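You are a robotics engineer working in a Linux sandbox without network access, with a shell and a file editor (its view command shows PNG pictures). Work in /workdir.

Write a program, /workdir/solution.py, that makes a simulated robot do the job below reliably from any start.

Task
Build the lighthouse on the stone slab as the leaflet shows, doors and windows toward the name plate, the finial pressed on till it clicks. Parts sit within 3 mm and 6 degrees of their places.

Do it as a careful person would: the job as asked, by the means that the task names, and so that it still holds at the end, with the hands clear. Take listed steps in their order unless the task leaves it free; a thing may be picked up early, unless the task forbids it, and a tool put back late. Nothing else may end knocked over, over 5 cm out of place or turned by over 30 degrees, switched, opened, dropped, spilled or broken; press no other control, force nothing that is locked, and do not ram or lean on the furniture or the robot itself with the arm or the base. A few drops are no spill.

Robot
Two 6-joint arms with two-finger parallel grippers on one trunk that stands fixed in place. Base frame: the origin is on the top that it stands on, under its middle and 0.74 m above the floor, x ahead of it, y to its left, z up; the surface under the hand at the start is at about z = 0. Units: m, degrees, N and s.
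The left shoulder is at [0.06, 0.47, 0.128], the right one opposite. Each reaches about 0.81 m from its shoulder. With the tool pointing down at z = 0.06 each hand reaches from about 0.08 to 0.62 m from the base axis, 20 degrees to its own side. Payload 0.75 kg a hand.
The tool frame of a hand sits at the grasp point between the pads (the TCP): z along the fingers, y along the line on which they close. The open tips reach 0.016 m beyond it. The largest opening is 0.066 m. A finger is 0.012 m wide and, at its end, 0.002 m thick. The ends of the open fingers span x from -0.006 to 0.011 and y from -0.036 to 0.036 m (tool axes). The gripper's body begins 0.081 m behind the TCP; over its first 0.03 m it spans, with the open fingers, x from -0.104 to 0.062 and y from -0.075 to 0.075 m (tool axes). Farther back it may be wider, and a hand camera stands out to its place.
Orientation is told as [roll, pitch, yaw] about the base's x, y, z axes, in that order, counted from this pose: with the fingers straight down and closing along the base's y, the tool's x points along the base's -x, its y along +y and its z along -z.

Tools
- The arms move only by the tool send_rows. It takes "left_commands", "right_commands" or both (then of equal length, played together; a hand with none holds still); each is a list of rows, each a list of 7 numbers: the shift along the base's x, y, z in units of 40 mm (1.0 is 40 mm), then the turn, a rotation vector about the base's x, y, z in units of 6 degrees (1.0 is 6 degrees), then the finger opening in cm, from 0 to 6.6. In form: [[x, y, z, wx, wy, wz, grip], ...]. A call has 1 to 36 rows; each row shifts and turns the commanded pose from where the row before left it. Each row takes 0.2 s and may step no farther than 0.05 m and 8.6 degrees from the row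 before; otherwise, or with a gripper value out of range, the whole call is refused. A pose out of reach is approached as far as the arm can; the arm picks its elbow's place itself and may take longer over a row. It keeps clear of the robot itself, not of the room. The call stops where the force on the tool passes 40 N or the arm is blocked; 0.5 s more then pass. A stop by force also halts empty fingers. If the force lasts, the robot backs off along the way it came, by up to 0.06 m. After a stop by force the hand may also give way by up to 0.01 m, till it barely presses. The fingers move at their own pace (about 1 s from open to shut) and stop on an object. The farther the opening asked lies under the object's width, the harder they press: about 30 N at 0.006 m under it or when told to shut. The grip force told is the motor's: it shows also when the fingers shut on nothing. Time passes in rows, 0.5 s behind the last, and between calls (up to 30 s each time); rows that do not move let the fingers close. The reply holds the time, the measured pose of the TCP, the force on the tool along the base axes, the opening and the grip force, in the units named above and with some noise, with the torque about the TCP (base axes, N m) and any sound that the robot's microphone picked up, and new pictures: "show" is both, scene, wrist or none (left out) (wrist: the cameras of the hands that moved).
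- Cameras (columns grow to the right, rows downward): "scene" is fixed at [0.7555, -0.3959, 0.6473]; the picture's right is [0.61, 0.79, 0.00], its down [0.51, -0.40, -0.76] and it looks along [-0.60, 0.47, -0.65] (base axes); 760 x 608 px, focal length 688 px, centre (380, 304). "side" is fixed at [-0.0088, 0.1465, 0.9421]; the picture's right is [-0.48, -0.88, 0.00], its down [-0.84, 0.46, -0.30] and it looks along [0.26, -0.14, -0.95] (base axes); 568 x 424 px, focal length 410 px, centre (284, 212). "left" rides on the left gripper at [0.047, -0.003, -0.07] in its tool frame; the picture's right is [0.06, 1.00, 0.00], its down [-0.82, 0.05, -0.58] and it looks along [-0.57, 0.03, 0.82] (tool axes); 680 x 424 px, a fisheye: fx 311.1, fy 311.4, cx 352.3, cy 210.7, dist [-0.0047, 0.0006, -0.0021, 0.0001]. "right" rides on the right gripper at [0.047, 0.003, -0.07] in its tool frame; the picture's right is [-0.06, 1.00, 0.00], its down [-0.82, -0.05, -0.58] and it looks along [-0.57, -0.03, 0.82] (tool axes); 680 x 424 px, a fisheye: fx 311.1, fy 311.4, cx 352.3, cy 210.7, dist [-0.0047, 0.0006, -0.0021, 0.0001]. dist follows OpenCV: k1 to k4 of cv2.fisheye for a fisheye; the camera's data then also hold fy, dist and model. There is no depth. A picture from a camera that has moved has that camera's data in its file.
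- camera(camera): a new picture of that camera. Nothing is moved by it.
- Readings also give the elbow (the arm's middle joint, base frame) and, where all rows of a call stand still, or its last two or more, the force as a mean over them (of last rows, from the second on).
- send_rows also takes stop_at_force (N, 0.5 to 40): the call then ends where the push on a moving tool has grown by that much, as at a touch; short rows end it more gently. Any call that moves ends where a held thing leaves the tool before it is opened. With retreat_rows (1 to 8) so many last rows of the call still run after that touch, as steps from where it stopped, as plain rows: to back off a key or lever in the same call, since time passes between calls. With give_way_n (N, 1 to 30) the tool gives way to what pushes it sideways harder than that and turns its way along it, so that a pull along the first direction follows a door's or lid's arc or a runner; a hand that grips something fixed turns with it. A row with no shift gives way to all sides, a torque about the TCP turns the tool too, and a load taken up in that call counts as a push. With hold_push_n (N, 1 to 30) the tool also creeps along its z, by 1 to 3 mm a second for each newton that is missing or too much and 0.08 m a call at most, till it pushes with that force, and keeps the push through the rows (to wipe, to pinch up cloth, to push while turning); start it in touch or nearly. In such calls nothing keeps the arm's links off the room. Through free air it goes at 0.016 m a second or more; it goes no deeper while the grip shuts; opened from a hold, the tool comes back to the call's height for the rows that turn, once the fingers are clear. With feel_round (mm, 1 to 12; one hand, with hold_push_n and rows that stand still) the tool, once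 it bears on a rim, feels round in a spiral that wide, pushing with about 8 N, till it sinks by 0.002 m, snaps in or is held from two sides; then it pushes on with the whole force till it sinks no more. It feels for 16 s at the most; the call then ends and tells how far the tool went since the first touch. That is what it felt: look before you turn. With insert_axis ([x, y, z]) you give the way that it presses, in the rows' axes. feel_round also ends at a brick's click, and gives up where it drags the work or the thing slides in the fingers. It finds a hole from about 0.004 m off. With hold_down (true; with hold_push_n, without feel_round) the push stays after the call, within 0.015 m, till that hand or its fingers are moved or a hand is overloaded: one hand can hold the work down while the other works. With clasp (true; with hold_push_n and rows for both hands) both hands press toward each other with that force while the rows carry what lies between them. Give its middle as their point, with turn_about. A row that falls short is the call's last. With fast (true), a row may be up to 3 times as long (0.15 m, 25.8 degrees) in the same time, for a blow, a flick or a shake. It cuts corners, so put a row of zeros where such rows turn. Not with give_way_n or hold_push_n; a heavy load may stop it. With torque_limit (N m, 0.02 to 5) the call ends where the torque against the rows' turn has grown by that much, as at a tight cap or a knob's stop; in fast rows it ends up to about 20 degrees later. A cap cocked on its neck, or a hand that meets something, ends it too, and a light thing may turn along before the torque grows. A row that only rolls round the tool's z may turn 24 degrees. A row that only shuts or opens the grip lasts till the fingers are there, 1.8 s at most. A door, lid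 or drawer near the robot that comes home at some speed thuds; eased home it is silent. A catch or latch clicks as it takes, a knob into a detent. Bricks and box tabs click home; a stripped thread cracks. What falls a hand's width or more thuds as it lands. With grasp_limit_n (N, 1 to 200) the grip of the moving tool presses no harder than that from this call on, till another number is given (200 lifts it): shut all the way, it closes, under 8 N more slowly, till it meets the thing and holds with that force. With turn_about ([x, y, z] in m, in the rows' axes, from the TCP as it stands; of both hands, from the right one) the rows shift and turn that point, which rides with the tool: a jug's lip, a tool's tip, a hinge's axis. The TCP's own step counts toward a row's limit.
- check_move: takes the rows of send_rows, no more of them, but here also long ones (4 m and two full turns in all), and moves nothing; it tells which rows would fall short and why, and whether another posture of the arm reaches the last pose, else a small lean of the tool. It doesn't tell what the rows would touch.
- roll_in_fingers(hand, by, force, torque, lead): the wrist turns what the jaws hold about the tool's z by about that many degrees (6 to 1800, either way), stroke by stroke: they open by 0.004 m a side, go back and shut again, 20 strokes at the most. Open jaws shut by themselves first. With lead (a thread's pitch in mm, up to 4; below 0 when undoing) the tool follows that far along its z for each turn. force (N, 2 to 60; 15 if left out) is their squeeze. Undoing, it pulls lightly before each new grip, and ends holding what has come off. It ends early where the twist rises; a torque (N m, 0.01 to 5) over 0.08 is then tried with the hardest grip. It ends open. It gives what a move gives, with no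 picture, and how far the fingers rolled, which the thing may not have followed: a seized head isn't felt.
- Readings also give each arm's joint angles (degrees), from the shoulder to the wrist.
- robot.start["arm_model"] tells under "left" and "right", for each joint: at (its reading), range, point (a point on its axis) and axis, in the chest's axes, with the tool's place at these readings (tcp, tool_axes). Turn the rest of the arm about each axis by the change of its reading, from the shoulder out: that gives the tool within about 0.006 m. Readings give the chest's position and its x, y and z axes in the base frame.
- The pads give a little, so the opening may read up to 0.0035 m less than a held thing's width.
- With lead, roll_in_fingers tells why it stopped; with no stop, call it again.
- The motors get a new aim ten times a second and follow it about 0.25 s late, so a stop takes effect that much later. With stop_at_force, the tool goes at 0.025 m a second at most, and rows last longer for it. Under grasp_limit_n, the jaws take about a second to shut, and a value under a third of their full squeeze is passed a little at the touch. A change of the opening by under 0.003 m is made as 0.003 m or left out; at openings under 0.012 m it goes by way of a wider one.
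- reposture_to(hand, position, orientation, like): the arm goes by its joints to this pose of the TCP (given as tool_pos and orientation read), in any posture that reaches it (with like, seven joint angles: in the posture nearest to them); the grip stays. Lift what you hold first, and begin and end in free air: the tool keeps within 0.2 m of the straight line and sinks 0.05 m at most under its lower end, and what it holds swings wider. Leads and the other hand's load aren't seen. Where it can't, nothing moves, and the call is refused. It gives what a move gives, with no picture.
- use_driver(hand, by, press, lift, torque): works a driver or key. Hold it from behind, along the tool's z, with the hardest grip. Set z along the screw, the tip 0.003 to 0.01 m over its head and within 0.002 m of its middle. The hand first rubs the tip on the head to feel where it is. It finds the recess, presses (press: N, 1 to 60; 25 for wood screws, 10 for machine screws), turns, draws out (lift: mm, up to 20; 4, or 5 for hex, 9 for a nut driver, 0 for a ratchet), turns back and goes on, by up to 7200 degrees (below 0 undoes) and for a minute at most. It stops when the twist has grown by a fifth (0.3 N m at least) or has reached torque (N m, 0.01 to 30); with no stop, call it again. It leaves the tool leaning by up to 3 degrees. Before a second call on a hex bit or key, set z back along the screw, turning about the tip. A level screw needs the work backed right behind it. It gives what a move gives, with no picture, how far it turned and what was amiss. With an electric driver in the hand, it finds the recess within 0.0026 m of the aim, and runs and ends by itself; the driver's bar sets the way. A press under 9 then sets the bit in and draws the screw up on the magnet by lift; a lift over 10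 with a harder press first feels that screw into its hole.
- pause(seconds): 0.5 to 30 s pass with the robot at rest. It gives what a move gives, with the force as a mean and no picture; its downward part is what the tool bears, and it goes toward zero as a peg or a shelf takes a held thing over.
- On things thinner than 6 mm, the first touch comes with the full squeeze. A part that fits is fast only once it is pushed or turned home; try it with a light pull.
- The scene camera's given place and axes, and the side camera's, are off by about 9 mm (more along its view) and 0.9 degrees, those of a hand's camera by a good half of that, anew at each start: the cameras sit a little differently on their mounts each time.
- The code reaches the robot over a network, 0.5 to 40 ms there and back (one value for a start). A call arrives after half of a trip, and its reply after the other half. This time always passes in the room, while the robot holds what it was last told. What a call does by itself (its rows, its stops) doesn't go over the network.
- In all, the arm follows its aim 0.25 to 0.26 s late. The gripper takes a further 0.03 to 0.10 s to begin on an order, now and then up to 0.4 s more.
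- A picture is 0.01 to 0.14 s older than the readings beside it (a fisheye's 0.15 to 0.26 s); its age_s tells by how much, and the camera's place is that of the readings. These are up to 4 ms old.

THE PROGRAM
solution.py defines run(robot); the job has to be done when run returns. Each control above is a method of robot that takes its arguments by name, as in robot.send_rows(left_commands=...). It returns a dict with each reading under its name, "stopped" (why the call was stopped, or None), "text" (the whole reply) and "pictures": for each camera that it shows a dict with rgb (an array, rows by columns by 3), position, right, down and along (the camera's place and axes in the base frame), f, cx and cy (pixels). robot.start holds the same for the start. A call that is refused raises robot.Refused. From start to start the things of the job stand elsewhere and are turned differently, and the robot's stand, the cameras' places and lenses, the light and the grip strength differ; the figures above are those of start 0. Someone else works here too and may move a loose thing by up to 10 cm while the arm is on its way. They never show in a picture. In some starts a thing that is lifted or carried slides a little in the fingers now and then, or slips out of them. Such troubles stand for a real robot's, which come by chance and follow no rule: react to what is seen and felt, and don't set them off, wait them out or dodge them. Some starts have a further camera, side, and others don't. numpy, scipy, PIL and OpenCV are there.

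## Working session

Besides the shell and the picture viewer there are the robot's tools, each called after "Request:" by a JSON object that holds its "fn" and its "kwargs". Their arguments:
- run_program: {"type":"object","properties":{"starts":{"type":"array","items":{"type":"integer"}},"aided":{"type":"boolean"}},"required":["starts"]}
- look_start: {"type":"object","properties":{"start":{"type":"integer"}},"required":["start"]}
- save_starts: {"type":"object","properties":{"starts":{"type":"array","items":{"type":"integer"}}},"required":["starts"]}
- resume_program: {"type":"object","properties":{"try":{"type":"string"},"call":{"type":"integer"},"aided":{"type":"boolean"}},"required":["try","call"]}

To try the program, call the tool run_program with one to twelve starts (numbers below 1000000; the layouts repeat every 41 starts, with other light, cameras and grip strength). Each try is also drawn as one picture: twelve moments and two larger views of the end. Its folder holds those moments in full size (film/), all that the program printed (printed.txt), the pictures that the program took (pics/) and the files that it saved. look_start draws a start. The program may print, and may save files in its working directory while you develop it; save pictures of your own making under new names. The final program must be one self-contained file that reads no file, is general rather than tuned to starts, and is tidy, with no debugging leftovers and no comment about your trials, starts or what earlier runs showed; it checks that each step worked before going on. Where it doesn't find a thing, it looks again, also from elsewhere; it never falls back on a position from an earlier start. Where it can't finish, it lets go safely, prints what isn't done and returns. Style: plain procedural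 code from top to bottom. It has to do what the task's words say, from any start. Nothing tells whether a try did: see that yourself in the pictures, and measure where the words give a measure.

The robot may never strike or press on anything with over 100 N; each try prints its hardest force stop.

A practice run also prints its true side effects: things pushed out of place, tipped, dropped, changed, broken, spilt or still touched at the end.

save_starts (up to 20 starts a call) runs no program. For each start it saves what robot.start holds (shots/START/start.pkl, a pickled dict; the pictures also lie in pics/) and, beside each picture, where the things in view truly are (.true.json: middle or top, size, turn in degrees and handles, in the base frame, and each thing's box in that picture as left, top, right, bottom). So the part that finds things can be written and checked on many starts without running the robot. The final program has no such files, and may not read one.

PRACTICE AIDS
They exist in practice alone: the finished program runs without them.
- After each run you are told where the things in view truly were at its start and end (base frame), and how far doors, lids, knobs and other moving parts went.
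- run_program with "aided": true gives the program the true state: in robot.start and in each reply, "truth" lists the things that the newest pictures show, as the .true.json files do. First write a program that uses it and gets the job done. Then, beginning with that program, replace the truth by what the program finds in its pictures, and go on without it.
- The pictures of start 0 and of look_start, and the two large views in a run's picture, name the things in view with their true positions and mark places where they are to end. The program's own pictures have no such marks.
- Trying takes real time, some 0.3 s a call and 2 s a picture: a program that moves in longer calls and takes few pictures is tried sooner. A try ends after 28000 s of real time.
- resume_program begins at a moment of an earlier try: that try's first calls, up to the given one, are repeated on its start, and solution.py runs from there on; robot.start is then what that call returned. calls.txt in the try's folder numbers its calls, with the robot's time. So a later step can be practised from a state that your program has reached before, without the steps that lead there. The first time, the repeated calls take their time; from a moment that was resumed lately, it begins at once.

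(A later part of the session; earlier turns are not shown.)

```bash
cd /workdir && cat dev/p2*.py dev/p3*.py
```

```text
# ---------------------------------------------------------------- geometry

def rot(w):
    """Rotation matrix of a rotation vector (radians)."""
    return cv2.Rodrigues(np.asarray(w, float))[0]


def rotvec(R):
    return Rotation.from_matrix(R).as_rotvec()


def unit(v):
    return v / (np.linalg.norm(v, axis=-1, keepdims=True) + 1e-12)


def pose(p=(0, 0, 0), R=np.eye(3)):
    T = np.eye(4)
    T[:3, :3], T[:3, 3] = R, p
    return T


def upright(x, y, z, yaw=0.0):
    return pose((x, y, z), rot([0, 0, yaw]))


def apply(T, points):
    return np.asarray(points) @ T[:3, :3].T + T[:3, 3]


def inverse(T):
    return pose(-T[:3, :3].T @ T[:3, 3], T[:3, :3].T)


def nudged(T, step):
    """T shifted by step[:3] and turned about its own origin by step[3:], in base axes."""
    return pose(T[:3, 3] + step[:3], rot(step[3:]) @ T[:3, :3])


def difference(T, origin):
    """The step that takes origin to T."""
    return np.r_[T[:3, 3] - origin[:3, 3], rotvec(T[:3, :3] @ origin[:3, :3].T)]


def adjoint(T):
    """How a small step of a frame, in its own axes, shows in a frame that rides on it at T."""
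    back = T[:3, :3].T
    return np.block([[back, back @ np.cross(np.eye(3), T[:3, 3]).T], [np.zeros((3, 3)), back]])


def raised(T, height):
    return pose(height * UP) @ T


def yaw_of(T):
    return np.arctan2(T[1, 0] - T[0, 1], T[0, 0] + T[1, 1])


def angle_between(a, b):
    return np.arccos(np.clip(unit(a) @ unit(b), -1, 1))


def wrap(angle, period=2 * np.pi):
    return (angle + period / 2) % period - period / 2


# ---------------------------------------------------------------- solids and rays

def lathe(rows, at=(0, 0)):
    """A turned solid. Rows are (radius, height, paint up to the next row) in mm, outside first, going up."""
    profile = np.array([row[:2] for row in rows], float) * MM
    return dict(profile=profile, at=np.array([*at, 0.0]) * MM, hull=ConvexHull(profile).equations,
                paint=np.array([PAINTS.index(row[2]) for row in rows[:-1]]))


def block(corners, paint):
    """A convex solid with these corners (mm)."""
    corners = np.array(corners, float) * MM
    planes = ConvexHull(corners).equations
    planes = planes[np.unique(planes.round(5) + 0.0, axis=0, return_index=True)[1]]
    on = np.abs(corners @ planes[:, :3].T + planes[:, 3]) < 1e-7
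    edges = [(corners[i], corners[j]) for i in range(len(corners)) for j in range(i) if (on[i] & on[j]).sum() >= 2]
    return dict(planes=planes, edges=np.array(edges), paint=PAINTS.index(paint))


def box(x0, x1, y0, y1, z0, z1, paint):
    return block([(x, y, z) for x in (x0, x1) for y in (y0, y1) for z in (z0, z1)], paint)


def shape(*solids):
    """Solids that move together, with their bounding box."""
    points = []
    for solid in solids:
        if "profile" in solid:
            points += [solid["at"] + (s * r, s * r, z) for r, z in solid["profile"] for s in (-1, 1)]
        else:
            points += list(solid["edges"].reshape(-1, 3))
    return dict(solids=solids, low=np.min(points, 0), high=np.max(points, 0))


def hit_lathe(solid, origin, rays):
    o = origin - solid["at"]
    (r0, z0), (r1, z1) = solid["profile"][:-1].T, solid["profile"][1:].T
    a, b = z1 - z0, r0 - r1
    dx, dy, dz = rays.T[:, :, None]
    k = a * r0 + b * (z0 - o[2])
    A = a * a * (dx * dx + dy * dy) - (b * dz) ** 2
    B = a * a * (o[0] * dx + o[1] * dy) + k * b * dz
    C = a * a * (o[0] ** 2 + o[1] ** 2) - k * k
    with np.errstate(all="ignore"):
        root = np.sqrt(np.where(a == 0, 0, B * B - A * C))
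        t = (-B - root) / A
        r, z = np.hypot(o[0] + t * dx, o[1] + t * dy), o[2] + t * dz
        other = (a * r + b * z - a * r0 - b * z0) ** 2 > 1e-12 * (a * a + b * b)
        t = np.where(other | (a < 0), (-B + root) / A, t)
        r, z = np.hypot(o[0] + t * dx, o[1] + t * dy), o[2] + t * dz
        along = ((z - z0) * a - (r - r0) * b) / (a * a + b * b)
        off = (a * r + b * z - a * r0 - b * z0) ** 2 > 1e-12 * (a * a + b * b)
        t = np.where((t > 0) & (along >= 0) & (along <= 1) & ~off, t, np.inf)
    i = t.argmin(1)
    t = t[np.arange(len(t)), i]
    radial = unit((o + np.minimum(t, 9)[:, None] * rays) * [1, 1, 0])
    return t, unit(radial * a[i, None] + np.outer(b[i], UP)), solid["paint"][i]


def hit_block(solid, origin, rays):
    normals = solid["planes"][:, :3]
    slope = rays @ normals.T + 1e-15
    t = -(normals @ origin + solid["planes"][:, 3]) / slope
    enter = np.where(slope < 0, t, -np.inf)
    first, last = enter.max(1), np.where(slope > 0, t, np.inf).min(1)
    return np.where((first < last) & (first > 0), first, np.inf), normals[enter.argmax(1)], np.full(len(rays), solid["paint"])


def cast(bodies, origin, rays):
    """What each ray meets first: distance, surface normal, paint and index of the body (-1: the table or beyond)."""
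    depth = np.where(rays[:, 2] < -0.1, -origin[2] / np.minimum(rays[:, 2], -0.1), 9.0)
    normal, index = np.tile(UP, (len(rays), 1)), np.full(len(rays), -1)
    paint = np.full(len(rays), PAINTS.index("table"))
    for i, body in enumerate(bodies):
        R, form = body["T"][:3, :3], body["shape"]
        o, d = (origin - body["T"][:3, 3]) @ R, rays @ R
        t0, t1 = (form["low"] - o) / (d + 1e-15), (form["high"] - o) / (d + 1e-15)
        near = np.nonzero(np.minimum(t0, t1).max(1).clip(0) <= np.maximum(t0, t1).min(1))[0]
        for solid in form["solids"] if len(near) else ():
            t, n, colour = (hit_lathe if "profile" in solid else hit_block)(solid, o, d[near])
            won = t < depth[near] + np.where(index[near] < 0, 0.02, 0)
            at = near[won]
            depth[at], normal[at], paint[at], index[at] = t[won], n[won] @ R.T, colour[won], i
    return depth, normal, paint, index


def outline(form, eye, spacing):
    """Points on the edges and contours of a shape as seen from eye, and their tangents, in its own frame."""
    points, tangents, lines = [np.zeros((0, 3))], [np.zeros((0, 3))], []
    for solid in form["solids"]:
        if "profile" not in solid:
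            lines += list(solid["edges"])
            continue
        e, profile = eye - solid["at"], solid["profile"]
        for r, z in profile[profile[:, 0] > 0]:
            t = np.linspace(0, 2 * np.pi, max(10, int(2 * np.pi * r / spacing)), endpoint=False) + z * 977
            points.append(solid["at"] + np.c_[r * np.cos(t), r * np.sin(t), 0 * t + z])
            tangents.append(np.c_[-np.sin(t), np.cos(t), 0 * t])
        for (r0, z0), (r1, z1) in zip(profile[:-1], profile[1:]):
            cosine = (r0 + (r1 - r0) * (e[2] - z0) / (z1 - z0)) / np.hypot(*e[:2]) if z1 > z0 else 2
            for side in (-1, 1) if abs(cosine) < 1 else ():
                t = np.arctan2(e[1], e[0]) + side * np.arccos(cosine)
                lines.append([solid["at"] + (r * np.cos(t), r * np.sin(t), z) for r, z in ((r0, z0), (r1, z1))])
    for a, b in lines:
        n = int(np.linalg.norm(b - a) / spacing + 0.6)
        points.append(a + np.outer((np.arange(n) + 0.5) / max(n, 1), b - a))
        tangents.append(np.tile(unit(b - a), (n, 1)))
    return np.vstack(points), np.vstack(tangents)


# ---------------------------------------------------------------- cameras

def make_view(picture, gain=1.0):
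    """A hand camera's picture with its lens and its pose as read."""
    axes = Rotation.from_matrix(np.array([picture["right"], picture["down"], picture["along"]]).T).as_matrix()
    return dict(rgb=np.float32(picture["rgb"] * gain), T=pose(picture["position"], axes), dist=picture["dist"], levels={}, fingers=[],
                focal=np.array([picture["f"], picture["fy"]]), centre=np.array([picture["cx"], picture["cy"]]))


def edge_tones(colour, soft_light):
    """Opponent colours as log brightness and two measures of hue that shade doesn't change."""
    return np.float32(np.concatenate([np.log(colour[..., :1] + 12), 1.4 * colour[..., 1:] / (soft_light[..., None] + 12)], -1))


def shrunk(view, factor):
    """The same view in edge tones and with pixels this many times as large. The cameras blur hue more than brightness."""
    if factor not in view["levels"]:
        colour, free = (cv2.resize(image, None, fx=1 / factor, fy=1 / factor, interpolation=cv2.INTER_AREA)
                        for image in (np.float32(view["rgb"] @ OPPONENT), view["free"]))
        bleed = 0.8 / factor
        view["levels"][factor] = dict(tones=edge_tones(colour, cv2.GaussianBlur(colour[..., 0], (0, 0), bleed)), free=free, bleed=bleed)
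    return dict(view, **view["levels"][factor], focal=view["focal"] / factor, centre=(view["centre"] + 0.5) / factor - 0.5)


def pixel_grid(view, step=1):
    height, width = view["rgb"].shape[:2]
    return np.stack(np.meshgrid(np.arange(0, width, step), np.arange(0, height, step)), -1) + (step - 1) / 2


def covered_by(view, form, T, rim=(3, 3)):
    """The pixels that a shape covers, with a rim of this height and width."""
    grid = pixel_grid(view, 4)
    index = cast([dict(shape=form, T=T)], view["T"][:3, 3], rays_of(view, grid.reshape(-1, 2)))[3]
    return cv2.dilate(cv2.resize(np.float32(index.reshape(grid.shape[:2]) == 0), view["rgb"].shape[1::-1]), np.ones(rim)) > 0.3


def mask_out(view, hidden):
    """Leave these pixels, and the lens's dark rim, out of account."""
    view["free"] = np.float32((np.linalg.norm((pixel_grid(view) - view["centre"]) / view["focal"], axis=-1) < FISHEYE_RIM) & ~hidden)


def stretch(view, angle):
    return 1 + sum(k * angle ** (2 * i + 2) for i, k in enumerate(view["dist"]))


def project(view, points):
    c = (points - view["T"][:3, 3]) @ view["T"][:3, :3]
    rho = np.hypot(c[..., 0], c[..., 1]) + 1e-12
    angle = np.arctan2(rho, c[..., 2])
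    return view["centre"] + view["focal"] * c[..., :2] * (angle * stretch(view, np.minimum(angle, 1.3)) / rho)[..., None]


def rays_of(view, pixels):
    m = (pixels - view["centre"]) / view["focal"]
    rho = np.linalg.norm(m, axis=-1, keepdims=True) + 1e-12
    angle = rho / stretch(view, rho / stretch(view, rho))
    return np.concatenate([m / rho * np.sin(angle), np.cos(angle)], -1) @ view["T"][:3, :3].T


def sample(image, pixels, border=cv2.BORDER_REPLICATE):
    """Interpolated values of an image at an array of pixels."""
    flat = pixels.reshape(-1, 2).astype(np.float32)
    grid = np.resize(flat, (len(flat) // 1024 + 1, 1024, 2)) if len(flat) else np.zeros((1, 1, 2), np.float32)
    values = cv2.remap(image, grid, None, cv2.INTER_LINEAR, borderMode=border)
    return values.reshape(-1, *image.shape[2:])[:len(flat)].reshape(*pixels.shape[:-1], *image.shape[2:])


def in_sight(view, pixels):
    return sample(view["free"], pixels, cv2.BORDER_CONSTANT) > 0.99


def shade(paint, normal):
    """The colour that a surface is expected to show under light from above; polished brass looks alike all round."""
    return COLOURS[paint] * np.where(paint[..., None] == PAINTS.index("mirror"), 1, 0.57 + 0.43 * normal[..., 2:].clip(-0.4))


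# ---------------------------------------------------------------- fitting shapes to pictures

def middle(body):
    return apply(body["T"], (body["shape"]["low"] + body["shape"]["high"]) / 2)


def size_of(body):
    return np.linalg.norm(body["shape"]["high"] - body["shape"]["low"])


def expected_edges(view, chosen, others, spacing=4.0):
    """Visible edge points of the chosen bodies, each with the colour steps expected across it."""
    eye, focal = view["T"][:3, 3], view["focal"][0]
    bodies = chosen + others + [dict(shape=form, T=view["T"] @ T) for form, T in view["fingers"]]
    owner, local, points, tangents = [], [], [], []
    for i, body in enumerate(chosen):
        gap = np.clip(spacing * np.linalg.norm(middle(body) - eye) / focal, size_of(body) / 60, size_of(body) / 18)
        p, t = outline(body["shape"], apply(inverse(body["T"]), eye), gap)
        owner.append(np.full(len(p), i)), local.append(p)
        points.append(apply(body["T"], p)), tangents.append(t @ body["T"][:3, :3].T)
    owner, local, points, tangents = map(np.concatenate, (owner, local, points, tangents))
    pixel = project(view, points)
    along = project(view, points + 1e-4 * tangents) - pixel
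    distance = np.linalg.norm(points - eye, axis=1)
    normal = unit(along[:, ::-1] * [1, -1])
    keep = np.nonzero(in_sight(view, pixel + 3 * normal) & in_sight(view, pixel - 3 * normal)
                      & (np.linalg.norm(along, axis=1) * distance / focal > 0.25e-4))[0]

    def across(offsets):
        rays = rays_of(view, pixel[keep, None] + offsets[:, None] * normal[keep, None]).reshape(-1, 3)
        depth, facing, paint, index = cast(bodies, eye, rays)
        shaped = (len(keep), len(offsets))
        return depth.reshape(shaped), shade(paint, facing).reshape(*shaped, 3) @ OPPONENT, index.reshape(shaped)

    depth, colour, index = across(np.array([-0.4, 0.4]))
    keep = keep[(depth.max(1) > distance[keep] * (1 - 1.5 / focal)) & (index == owner[keep, None]).any(1)
                & (np.linalg.norm(colour[:, 1] - colour[:, 0], axis=1) > 15)]
    colour = across(np.arange(-3.5, 4))[1]
    sharp, soft = (gaussian_filter1d(colour, blur, axis=1, mode="nearest") for blur in (0.9, np.hypot(0.9, view["bleed"])))
    steps = np.diff(edge_tones(np.concatenate([sharp[..., :1], soft[..., 1:]], -1), soft[..., 0]), axis=1) * TAPER
    return dict(owner=owner[keep], local=local[keep], pixel=pixel[keep], normal=normal[keep], steps=steps)


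def edge_merit(view, edges, pixel, reach):
    """How well the picture shows each expected edge, for shifts of up to reach pixels across it.
    The step in brightness may differ from the expected one by what a shadow makes."""
    offsets = np.arange(-reach - 3.5, reach + 4)
    grid = pixel[..., None, :] + offsets[:, None] * edges["normal"][:, None]
    tangent = edges["normal"][:, None, ::-1] * [1, -1]
    colour = (sample(view["tones"], grid + 0.8 * tangent) + sample(view["tones"], grid - 0.8 * tangent)) / 2
    seen = np.lib.stride_tricks.sliding_window_view(np.diff(colour, axis=-2), 7, axis=-2)
    size = np.linalg.norm(edges["steps"], axis=(1, 2))[:, None] + 1e-6
    light, expected = seen[..., 0, :] @ SHARP_STEP, edges["steps"][:, None, :, 0] @ SHARP_STEP
    shadow = (light - expected).clip(-SHADOW_STEP, SHADOW_STEP)
    strength = np.einsum("...ndck,nkc->...nd", seen, edges["steps"]) + shadow * light
    strength = strength / np.sqrt(size ** 2 + 2 * shadow * expected + shadow ** 2 + 1e-4)
    likeness = strength / (np.sqrt(np.einsum("...ck,...ck,k->...", seen, seen, TAPER[:, 0])) + 1e-6)
    merit = likeness.clip(0, 1) ** 3 * strength.clip(0) / (np.abs(strength) + 0.045 + 0.15 * size)
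    return strength, merit * in_sight(view, grid[..., 3:-4, :])


def matched_edges(view, chosen, others, reach):
    """The expected edges with the place where each is found in the picture and how convincingly."""
    factor = max(1, reach // 4)
    view, reach = shrunk(view, factor), reach // factor
    edges = expected_edges(view, chosen, others, 4.0 if reach < 5 else 7.0)
    strength, merit = edge_merit(view, edges, edges["pixel"], reach + 1)
    before, here, after = strength[:, :-2], strength[:, 1:-1], strength[:, 2:]
    shifts = np.arange(-reach, reach + 1)
    merit = merit[:, 1:-1] * ((here >= before) & (here > after))
    at = np.arange(len(merit)), (merit * np.exp(-0.7 * (shifts / reach) ** 2)).argmax(1)
    shift = shifts[at[1]] + (0.5 * (after - before)[at] / ((2 * here - before - after)[at].clip(1e-6))).clip(-0.5, 0.5)
    return dict(edges, found=(edges["pixel"] + shift[:, None] * edges["normal"] + 0.5) * factor - 0.5, merit=merit[at])


def edge_errors(view, body, edges, mine):
    """Distances (pixels) of a body's edges from the found ones, and their slopes by a step in the body's own axes."""
    points = apply(body["T"], edges["local"][mine])
    pixels = project(view, points + 1e-5 * np.vstack([np.zeros(3), body["T"][:3, :3].T])[:, None])
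    errors = ((pixels - edges["found"][mine]) * edges["normal"][mine]).sum(-1)
    slope = (errors[1:] - errors[0]).T / 1e-5
    return errors[0], np.c_[slope, np.cross(edges["local"][mine], slope)]


def model_error(view, body):
    """Covariance of the error with which one picture shows a body's pose, however many edges it has."""
    ray = (middle(body) - view["T"][:3, 3]) @ body["T"][:3, :3]
    pixel = np.linalg.norm(ray) / view["focal"][0]
    cov = np.diag(np.repeat([0.1 * MM + 0.15 * pixel, (0.2 * MM + 0.4 * pixel) / size_of(body)], 3) ** 2)
    cov[:3, :3] += np.outer(ray, ray) * ((0.1 * MM + 0.4 * pixel) / size_of(body)) ** 2
    return cov


def fit(view, chosen, others, movers, cov, reaches, hand=None, matches=None):
    """Shift the movers (whose poses have the covariance cov, in their own axes) till the chosen bodies' edges lie on those
    in the picture; the camera rides on hand. Notes in each chosen body how many of its edges were in sight and what share
    of them was found. Returns the step taken and the covariance after it."""
    origins, step = [mover["T"] for mover in movers], np.zeros(len(cov))
    rows = {id(mover): slice(6 * k, 6 * k + 6) for k, mover in enumerate(movers)}
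    for reach in reaches:
        edges, matches = matches or matched_edges(view, chosen, others, reach), None
        for tolerance in np.maximum(reach * np.array([1.0, 0.6, 0.35, 0.25]), 0.6):
            H, g = np.zeros_like(cov), np.zeros(len(cov))
            for i, body in enumerate(chosen):
                mine = edges["owner"] == i
                if not mine.any():
                    continue
                error, J = edge_errors(view, body, edges, mine)
                weight = 4 * edges["merit"][mine] ** 2 / (1 + (error / tolerance) ** 2) ** 2 / max(1, reach / 3) ** 2
                h = J.T @ (J * weight[:, None])
                soften = np.linalg.inv(np.eye(6) + h @ model_error(view, body))
                link = np.zeros((6, len(cov)))
                link[:, rows[id(body)]] = np.eye(6)
                if hand is not None:
                    link[:, rows[id(hand)]] = -adjoint(inverse(hand["T"]) @ body["T"])
                H, g = H + link.T @ soften @ h @ link, g + link.T @ soften @ J.T @ (weight * error)
            after = np.linalg.solve(np.eye(len(cov)) + cov @ H, cov)
            step = after @ (H @ step - g)
            for mover, origin in zip(movers, origins):
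                mover["T"] = origin @ nudged(np.eye(4), step[rows[id(mover)]])
            if hand is not None:
                view["T"] = hand["T"] @ hand["mount"]
    for i, body in enumerate(chosen):
        mine = edges["owner"] == i
        support = edges["merit"][mine] * np.exp(-0.5 * edge_errors(view, body, edges, mine)[0] ** 2)
        body.update(edges=len(support), support=support.sum() / max(1, len(support)), matches=edges)
    return step, (after + after.T) / 2


def spread(T, sigma, frame=None):
    """Covariance, in the own axes of T, of errors with these sizes along and about the axes of a frame, or else of the base."""
    lever = adjoint(inverse(pose(T[:3, 3]) if frame is None else frame) @ T)
    return lever @ np.diag(np.square(sigma)) @ lever.T
```

```bash
cd /workdir && cat dev/p4*.py dev/p5*.py dev/p6*.py
```

```text
# ---------------------------------------------------------------- the kit (mm; each thing's origin is under its middle)

def walls(x, y, thickness, height, paint):
    return ([box(-x, x, *sorted((s * y, s * (y - thickness))), 0, height, paint) for s in (-1, 1)]
            + [box(*sorted((s * x, s * (x - thickness))), thickness - y, y - thickness, 0, height, paint) for s in (-1, 1)])


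def hoop(inner, outer, low, high, paint):
    return lathe([(r, z, paint) for r, z in ((inner, low), (outer, low), (outer, high), (inner, high), (inner, low))])


def drum(radius, spigot, paint, pane=None):
    solids = [lathe([(0, 0, paint), (radius, 0, paint), (radius - 1.7, 36.2, paint), (spigot, 36.2, "wood"),
                     (spigot, 43.4, "wood"), (spigot - 0.6, 44, "wood"), (0, 44, "wood")])]
    if pane:
        half, low, high, proud = pane
        solids.append(block([(x, y - radius + z / 18, z) for x in (-half, half) for y in (-proud, 2) for z in (low, high)], "blue"))
    return shape(*solids)


SLAB_RIM = ((-89.7, 29), (-57, 59.3), (68.3, 59.3), (89.5, 39.2), (89.5, -36.2), (67.1, -59.5), (-61.6, -59.5), (-89.7, -39.4))
ROUND_PAD, SQUARE_PAD, BOLLARD = (-37, 8), (45, 22), (48, -36)
TRAY_FLOOR, RIDGE = 5, (32, 265)
TRAY = shape(box(-104, 104, -111, 111, 0, TRAY_FLOOR, "tray"), *walls(104.9, 112.2, 4.1, 15.1, "tray"))
SHAPES = {
    "slab": shape(block([(x, y, z) for x, y in SLAB_RIM for z in (0, 24)], "stone"), box(-57, 13, -54, -36, 24, 24.3, "plate"),
                  block([(SQUARE_PAD[0] + a * (23.6 - c), SQUARE_PAD[1] + b * (15.5 - c), z) for a in (-1, 1) for b in (-1, 1)
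                         for c, z in ((0, 24), (0, 31), (0.4, 31.4))], "wood"),
                  lathe([(23, 24, "wood"), (23, 30.9, "wood"), (22.5, 31.4, "wood"), (0, 31.4, "wood")], ROUND_PAD),
                  lathe([(4.8, 24, "black"), (4.8, 44.8, "black"), (3.6, 46, "black"), (0, 46, "black")], BOLLARD)),
    "tray": TRAY,
    "other tray": TRAY,
    "leaflet": shape(block([(x, y, z) for x in (-210, 210) for y, z in ((-96, 0), (96, 0), RIDGE)], "paper")),
    "cottage": shape(*walls(28, 20, 4, 32, "white"), box(-5, 5, -20.2, -19, 0.5, 22, "blue"),
                     *[box(x - 5, x + 5, -20.2, -19, 12, 22, "blue") for x in (-17, 17)]),
    "roof": shape(block([(x, y, z) for x in (-29.9, 29.9) for y, z in ((-23, 7.8), (-23, 14.9), (0, 30.9), (23, 14.9), (23, 7.8))], "red"),
                  box(-23.5, 23.5, -15.5, 15.5, 0, 7.8, "red")),
    "life ring": shape(lathe([(5.2, 0, "orange"), (12.7, 0, "orange"), (14.5, 1.8, "orange"), (14.5, 8, "orange"), (12.7, 9.8, "orange"),
                              (6.1, 9.8, "orange"), (5.2, 8.8, "shadow"), (5.2, 0, "shadow")])),
    "door drum": drum(28.8, 20.9, "white", (6.4, 2, 24.4, 0.6)),
    "wide red drum": drum(26.7, 19, "red"),
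    "window drum": drum(24.8, 16.9, "white", (4.8, 13.2, 27.4, 1.1)),
    "narrow red drum": drum(22.7, 14.9, "red"),
    "gallery": shape(lathe([(0, 0, "black"), (27.9, 0, "black"), (27.9, 12.7, "black"), (14.1, 12.7, "brass"), (14.1, 20.8, "brass"),
                            (10, 20.8, "brass"), (9.2, 19.9, "shadow"), (9.2, 12.7, "black"), (0, 12.7, "black")]),
                     hoop(26, 27.9, 21.1, 22.7, "black")),
    "lamp": shape(lathe([(0, 0, "yellow"), (8.8, 0, "yellow"), (8.8, 19.5, "yellow"), (7.3, 19.5, "bulb"), (7, 24.2, "bulb"),
                         (4.1, 26.9, "bulb"), (0, 26.9, "bulb")])),
    "lantern": shape(lathe([(13.2, 0, "haze"), (17.7, 0, "rim"), (17.7, 1.6, "glint"), (16.9, 1.6, "smoke"), (14.6, 1.6, "glass"),
                            (14.6, 34.2, "smoke"), (17.7, 34.2, "rim"), (17.7, 35.8, "glint"), (16.9, 35.8, "smoke"),
                            (13.2, 35.8, "haze"), (13.2, 0, "haze")])),
    "dome": shape(lathe([(0, 0, "green"), (13, 0, "green"), (13, 7.1, "green"), (20.9, 7.1, "green"), (20.9, 14.9, "green"), (6.4, 26.6, "green"),
                         (2.85, 26.6, "brass"), (2.85, 32.3, "brass"), (2, 33.1, "brass"), (0, 33.1, "brass")])),
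    "finial": shape(lathe([(r, z, "mirror") for r, z in ((0, 0), (7, 0), (7, 14.7), (4.9, 19.4), (2.3, 21), (0, 21))])),
}

TRUNK = dict(shape=shape(lathe([(0, 0, "black"), (55, 0, "black"), (55, 900, "black"), (0, 900, "black")])), T=np.eye(4))


def jaws(width, whole=False):
    """The finger blades at this opening, in the tool's frame; whole adds the fingers' thick ends."""
    pieces = [[(x, y, 15.8) for x in (-2.1, 7.9) for y in (0, 1.55)] + [(x, y, -25) for x in (-16.2, 16.1) for y in (3.7, 19.2)]]
    if whole:
        pieces += [[(x, y, -25) for x in (-17, 17) for y in (3.7, 20)] + [(x, y, -50) for x in (-27, 22) for y in (5.5, 29)],
                   [(x, y, z) for x, z in ((19, -42), (26, -45), (29, -52), (24, -80), (-24, -80), (-28, -48)) for y in (4.5, 31)]]
    return shape(*[block([(x, s * (y + width / 2 / MM), z) for x, y, z in piece], "finger") for piece in pieces for s in (-1, 1)])


PARTS = list(SHAPES)[4:]
GROUNDS = {"slab": 24 * MM, "tray": TRAY_FLOOR * MM, "other tray": TRAY_FLOOR * MM}
SEARCH_ORDER = ("roof", "wide red drum", "narrow red drum", "door drum", "window drum", "gallery", "dome", "cottage", "life ring",
                "lamp", "finial", "lantern")
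# The turns (rotation vectors in degrees) by which a part may have toppled on level ground.
TOPPLED = {**{name: [(0, 93, 0), (0, 180, 0)] if "drum" in name else [(0, 90, 0)] for name in PARTS},
           "cottage": [(90, 0, 0), (0, 90, 0)], "roof": [(90, 0, 0), (0, 90, 0), (145, 0, 0)],
           "gallery": [(0, 90, 0), (0, 180, 0)], "dome": [(0, 90, 0), (0, 136, 0)]}
FOUND = {"lantern": 0.3, "finial": 0.4}
KEY_PAINTS = dict(zip(SHAPES, ("stone", "tray", "tray", "paper", "white", "red", "orange", "white", "red", "white", "red", "black",
                               "yellow bulb", "smoke", "green", "brass")))
BRIGHTNESS = dict(stone=(-0.35, 0.15), black=(-0.6, 0.25), white=(-0.7, 0.4), paper=(-0.6, 0.1), table=(-0.45, 0.25), brass=(-0.9, 0.6))


def is_round(thing):
    return "profile" in thing["shape"]["solids"][0]


def stands(thing):
    return thing["T"][2, 2] > 0.9


def has_front(thing):
    return thing["name"] in ("cottage", "door drum", "window drum")


# ---------------------------------------------------------------- the arms' geometry

def about(axis, angle):
    c, s = np.cos(angle), np.sin(angle)
    return np.array({"y": [[c, 0, s], [0, 1, 0], [-s, 0, c]], "z": [[c, -s, 0], [s, c, 0], [0, 0, 1]]}[axis])


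def tool_axes(azimuth, tilt):
    """Fingers that close level and lean from straight down toward azimuth, with the camera under them."""
    return about("z", azimuth) @ about("y", np.pi - tilt)


def tilt_of(T):
    return np.arctan2(-T[2, 0], -T[2, 2])


def read_tool(reply, side):
    turn = Rotation.from_euler("xyz", reply[side + "_orientation"], degrees=True).as_matrix()
    return pose(reply[side + "_tool_pos"], turn @ tool_axes(0, 0))


def make_arm(start, side):
    """An arm's links and limits from the robot's model of it, and its state at the start."""
    model = start["arm_model"][side]
    shoulder, elbow, wrist = np.array(model["point"])[[1, 3, 5]]
    upper = elbow - shoulder
    limits = np.radians(np.array(model["range"])[[0, 1, 3, 4, 5, 6]])
    crook = np.arctan2(np.hypot(*upper[:2]) * np.sign(upper[:2] @ (wrist - shoulder)[:2]), upper[2]) - model["at"][1] * DEG
    limits[1:3] += [[crook], [-crook]]
    arm = dict(side=side, shoulder=shoulder + start["chest position"], limits=limits,
               links=np.linalg.norm([upper, wrist - elbow, model["tcp"] - wrist], axis=1),
               tool=read_tool(start, side), width=start[side + "_grip_width"], opening=WIDEST, mount_support=-1, gain=1.0)
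    arm.update(q=joints_for(arm, arm["tool"]), command=arm["tool"], T=arm["tool"], offsets=np.zeros(6), holds=None, parked=False)
    return arm


def chain(arm, q):
    """The tool's pose for joint angles q, and each joint's place and axis."""
    R, p, places, axes = np.eye(3), arm["shoulder"], [], []
    for axis, angle, length in zip("zyyzyz", q, (0, arm["links"][0], 0, arm["links"][1], 0, arm["links"][2])):
        places.append(p), axes.append(R[:, "xyz".index(axis)])
        R = R @ about(axis, angle)
        p = p + length * R[:, 2]
    return pose(p, R), np.array(places), np.array(axes)


def tool_at(arm, q):
    return chain(arm, q)[0]


def jacobian(arm, q):
    T, places, axes = chain(arm, q)
    return np.c_[np.cross(axes, T[:3, 3] - places), axes].T


def joints_for(arm, T):
    """Joint angles (elbow up, wrist bent down) for a pose of the tool; out of reach, the elbow comes out straight."""
    upper, fore, hand = arm["links"]
    x, y, z = T[:3, 3] - hand * T[:3, 2] - arm["shoulder"]
    elbow = np.arccos(np.clip((x * x + y * y + z * z - upper ** 2 - fore ** 2) / (2 * upper * fore), -1, 1))
    lift = np.arctan2(np.hypot(x, y), z) - np.arctan2(fore * np.sin(elbow), upper + fore * np.cos(elbow))
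    R = (about("z", np.arctan2(y, x)) @ about("y", lift + elbow)).T @ T[:3, :3]
    return np.array([np.arctan2(y, x), lift, elbow, np.arctan2(R[1, 2], R[0, 2]), np.arccos(np.clip(R[2, 2], -1, 1)),
                     np.arctan2(R[2, 1], -R[2, 0])])


def true_joints(arm, T):
    """The motors' angles that put the hand truly at T, by what the pictures have shown of the arm's errors."""
    return joints_for(arm, T @ inverse(arm["T"]) @ tool_at(arm, arm["q"] + arm["offsets"])) - arm["offsets"]


def true_tool(arm, q):
    return tool_at(arm, q + arm["offsets"]) @ inverse(tool_at(arm, arm["q"] + arm["offsets"])) @ arm["T"]


def within_limits(arm, q, margin):
    return q.clip(arm["limits"][:, 0] + margin, arm["limits"][:, 1] - margin)


def joint_room(arm, q):
    """How far the joints are from their ends, from a straight elbow and from a straight wrist."""
    return min((q - arm["limits"][:, 0]).min(), (arm["limits"][:, 1] - q).min(), q[2] - 14 * DEG, q[4] - 12 * DEG)


# ---------------------------------------------------------------- what is believed about the arms and the things

def make_world(robot):
    """One joint estimate holds both hands' true poses, the things' poses and the errors of the joints' readings."""
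    arms = {side: make_arm(robot.start, side) for side in ("left", "right")}
    things = {name: dict(name=name, shape=form, T=np.eye(4), known=False, score=0, faced=False, built=False, missed=[],
                         may="lie" if name == "finial" else "stand") for name, form in SHAPES.items()}
    movers = [*arms.values(), *things.values()]
    cov = np.eye(6 * (len(movers) + 2)) * MM ** 2
    for k, mover in enumerate(movers):
        mover["rows"] = slice(6 * k, 6 * k + 6)
    world = dict(robot=robot, arms=arms, things=things, movers=movers, cov=cov, heard="")
    for k, arm in enumerate(arms.values(), len(movers)):
        arm["joint_rows"] = slice(6 * k, 6 * k + 6)
        spreads = np.vstack([own_jacobian(arm, arm["q"]), np.eye(6)]) * JOINT_ERROR
        both = np.r_[arm["rows"], arm["joint_rows"]]
        cov[np.ix_(both, both)] = spreads @ spreads.T + np.diag([2 * MM] * 3 + [DEG] * 3 + [0] * 6) ** 2
    return world


def own_jacobian(arm, q):
    return np.kron(np.eye(2), tool_at(arm, q + arm["offsets"])[:3, :3].T) @ jacobian(arm, q + arm["offsets"])


def believe(world, thing, T, sigma):
    """Take a thing to be at T, give or take sigma, whatever was believed before."""
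    rows = thing["rows"]
    world["cov"][rows, :] = world["cov"][:, rows] = 0
    world["cov"][rows, rows] = spread(T, sigma)
    thing.update(T=T, known=True)


def attach(world, thing, base, T, sigma):
    """Take a thing to be at T in the frame of a hand or of another thing, give or take sigma."""
    carry = np.eye(len(world["cov"]))
    carry[thing["rows"]] = adjoint(T) @ carry[base["rows"]]
    world["cov"] = carry @ world["cov"] @ carry.T
    thing.update(T=base["T"] @ T, known=True)
    doubt(world, thing, sigma)


def doubt(world, thing, sigma, frame=None):
    world["cov"][thing["rows"], thing["rows"]] += spread(thing["T"], sigma, frame)


def doubt_grip(world, arm, share):
    """Allow for the held part having slid and swung between the pads by this share of what it may."""
    if arm["holds"] is not None:
        doubt(world, arm["holds"], share * SLIP, arm["T"] @ pose(PAD))


def loosen(world):
    """Allow for things having been nudged a little: the slab with what is built on it, the others each by itself."""
    slab = world["things"]["slab"]
    riders = np.zeros((len(world["cov"]), 6))
    for thing in known_things(world, [arm["holds"] for arm in world["arms"].values()]):
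        if thing is slab or thing["built"]:
            riders[thing["rows"]] = adjoint(inverse(slab["T"]) @ thing["T"])
        doubt(world, thing, NUDGE * (0.12 if thing is slab or thing["built"] else 1))
    world["cov"] += riders @ spread(slab["T"], NUDGE) @ riders.T


def known_things(world, but=()):
    left_out = [other["name"] for other in but if other is not None]
    return [thing for name, thing in world["things"].items() if thing["known"] and name not in left_out]


def is_held(world, thing):
    return any(arm["holds"] is thing for arm in world["arms"].values())


def take_readings(world, reply):
    """Carry the hands' poses, and what they hold, along with the motors' readings."""
    for side, arm in world["arms"].items():
        tool = read_tool(reply, side)
        q = joints_for(arm, tool)
        T, cov = true_tool(arm, q), world["cov"]
        riders = np.zeros((len(cov), 6))
        riders[arm["rows"]] = np.eye(6)
        if arm["holds"] is not None:
            grip = inverse(arm["T"]) @ arm["holds"]["T"]
            riders[arm["holds"]["rows"]], arm["holds"]["T"] = adjoint(grip), T @ grip
        carry = np.eye(len(cov))
        carry[:, arm["joint_rows"]] += riders @ (own_jacobian(arm, q) - own_jacobian(arm, arm["q"]))
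        way = np.linalg.norm(q - arm["q"])
        world["cov"] = carry @ cov @ carry.T + riders @ np.diag(np.repeat(DRIFT, 3) ** 2 * way) @ riders.T
        arm.update(T=T, q=q, tool=tool, width=reply[side + "_grip_width"], force=np.array(reply[side + "_contact_force"]))
        if arm["holds"] is not None and (arm["width"] < 0.6 * arm["held_width"] or "left the tool" in reply["text"]):
            arm["holds"].update(known=False, score=0, may="lean")
            arm["holds"] = None
    world["heard"] += str(reply.get("heard") or "")


def blade_view(arm, picture, T):
    """A view that leaves out the thick ends of the fingers, taken to be at T."""
    view = make_view(picture)
    mask_out(view, covered_by(view, shape(*jaws(arm["width"] - 4 * MM, True)["solids"][2:]), T))
    return view


def calibrate_camera(arm, picture):
    """Find how the hand's camera sits on its mount from the open fingers in a picture. The best fit so far is kept."""
    coarse, blades = shrunk(blade_view(arm, picture, arm["tool"]), 3), dict(shape=jaws(arm["width"]), T=arm["tool"])
    shifts = np.mgrid[-12:13:1.5, -12:13:1.5, -24:25:3].reshape(3, -1).T @ coarse["T"][:3, :3].T * MM
    edges = expected_edges(coarse, [blades], [], 3.0)
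    merit = edge_merit(coarse, edges, project(coarse, apply(blades["T"], edges["local"]) + shifts[:, None]), 1)[1]
    for shift in shifts[np.argsort(-merit.max(-1).sum(-1))[:6]]:
        blades["T"] = pose(shift) @ arm["tool"]
        view = blade_view(arm, picture, blades["T"])
        fit(view, [blades], [], [blades], spread(blades["T"], [5 * MM] * 3 + [0.4 * DEG] * 3, view["T"]), (10, 5, 3, 2))
        if blades["support"] > arm["mount_support"]:
            arm.update(mount=inverse(blades["T"]) @ view["T"], mount_support=blades["support"])


def mask_fingers(arm, view):
    """Leave the fingers' pixels out of account, except round a held part, whose outline shows against them."""
    fingers, part = jaws(arm["width"], True), arm["holds"]
    hidden = covered_by(view, fingers, arm["T"])
    if part is not None:
        hidden &= ~covered_by(view, part["shape"], part["T"], (41, 17))
        view["fingers"] = [(fingers, inverse(arm["mount"]))]
    mask_out(view, hidden)


def take_view(world, arm):
    """A new picture of a hand's camera, at the pose that it is believed to have."""
    send(world, arm, [arm["command"]])
    picture = world["robot"].camera(camera=arm["side"])["pictures"][arm["side"]]
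    if arm["mount_support"] < SURE and arm["opening"] == WIDEST:
        calibrate_camera(arm, picture)
    view = make_view(picture, arm["gain"])
    view.update(T=arm["T"] @ arm["mount"], q=arm["q"])
    mask_fingers(arm, view)
    return view


def update(world, arm, view, chosen, reaches, matches=None):
    """Bring all beliefs in line with the chosen things' edges in a picture."""
    step, world["cov"] = fit(view, chosen, known_things(world, chosen), world["movers"], world["cov"], reaches, arm, matches)
    for each in world["arms"].values():
        each["offsets"] = each["offsets"] + step[each["joint_rows"]]
```

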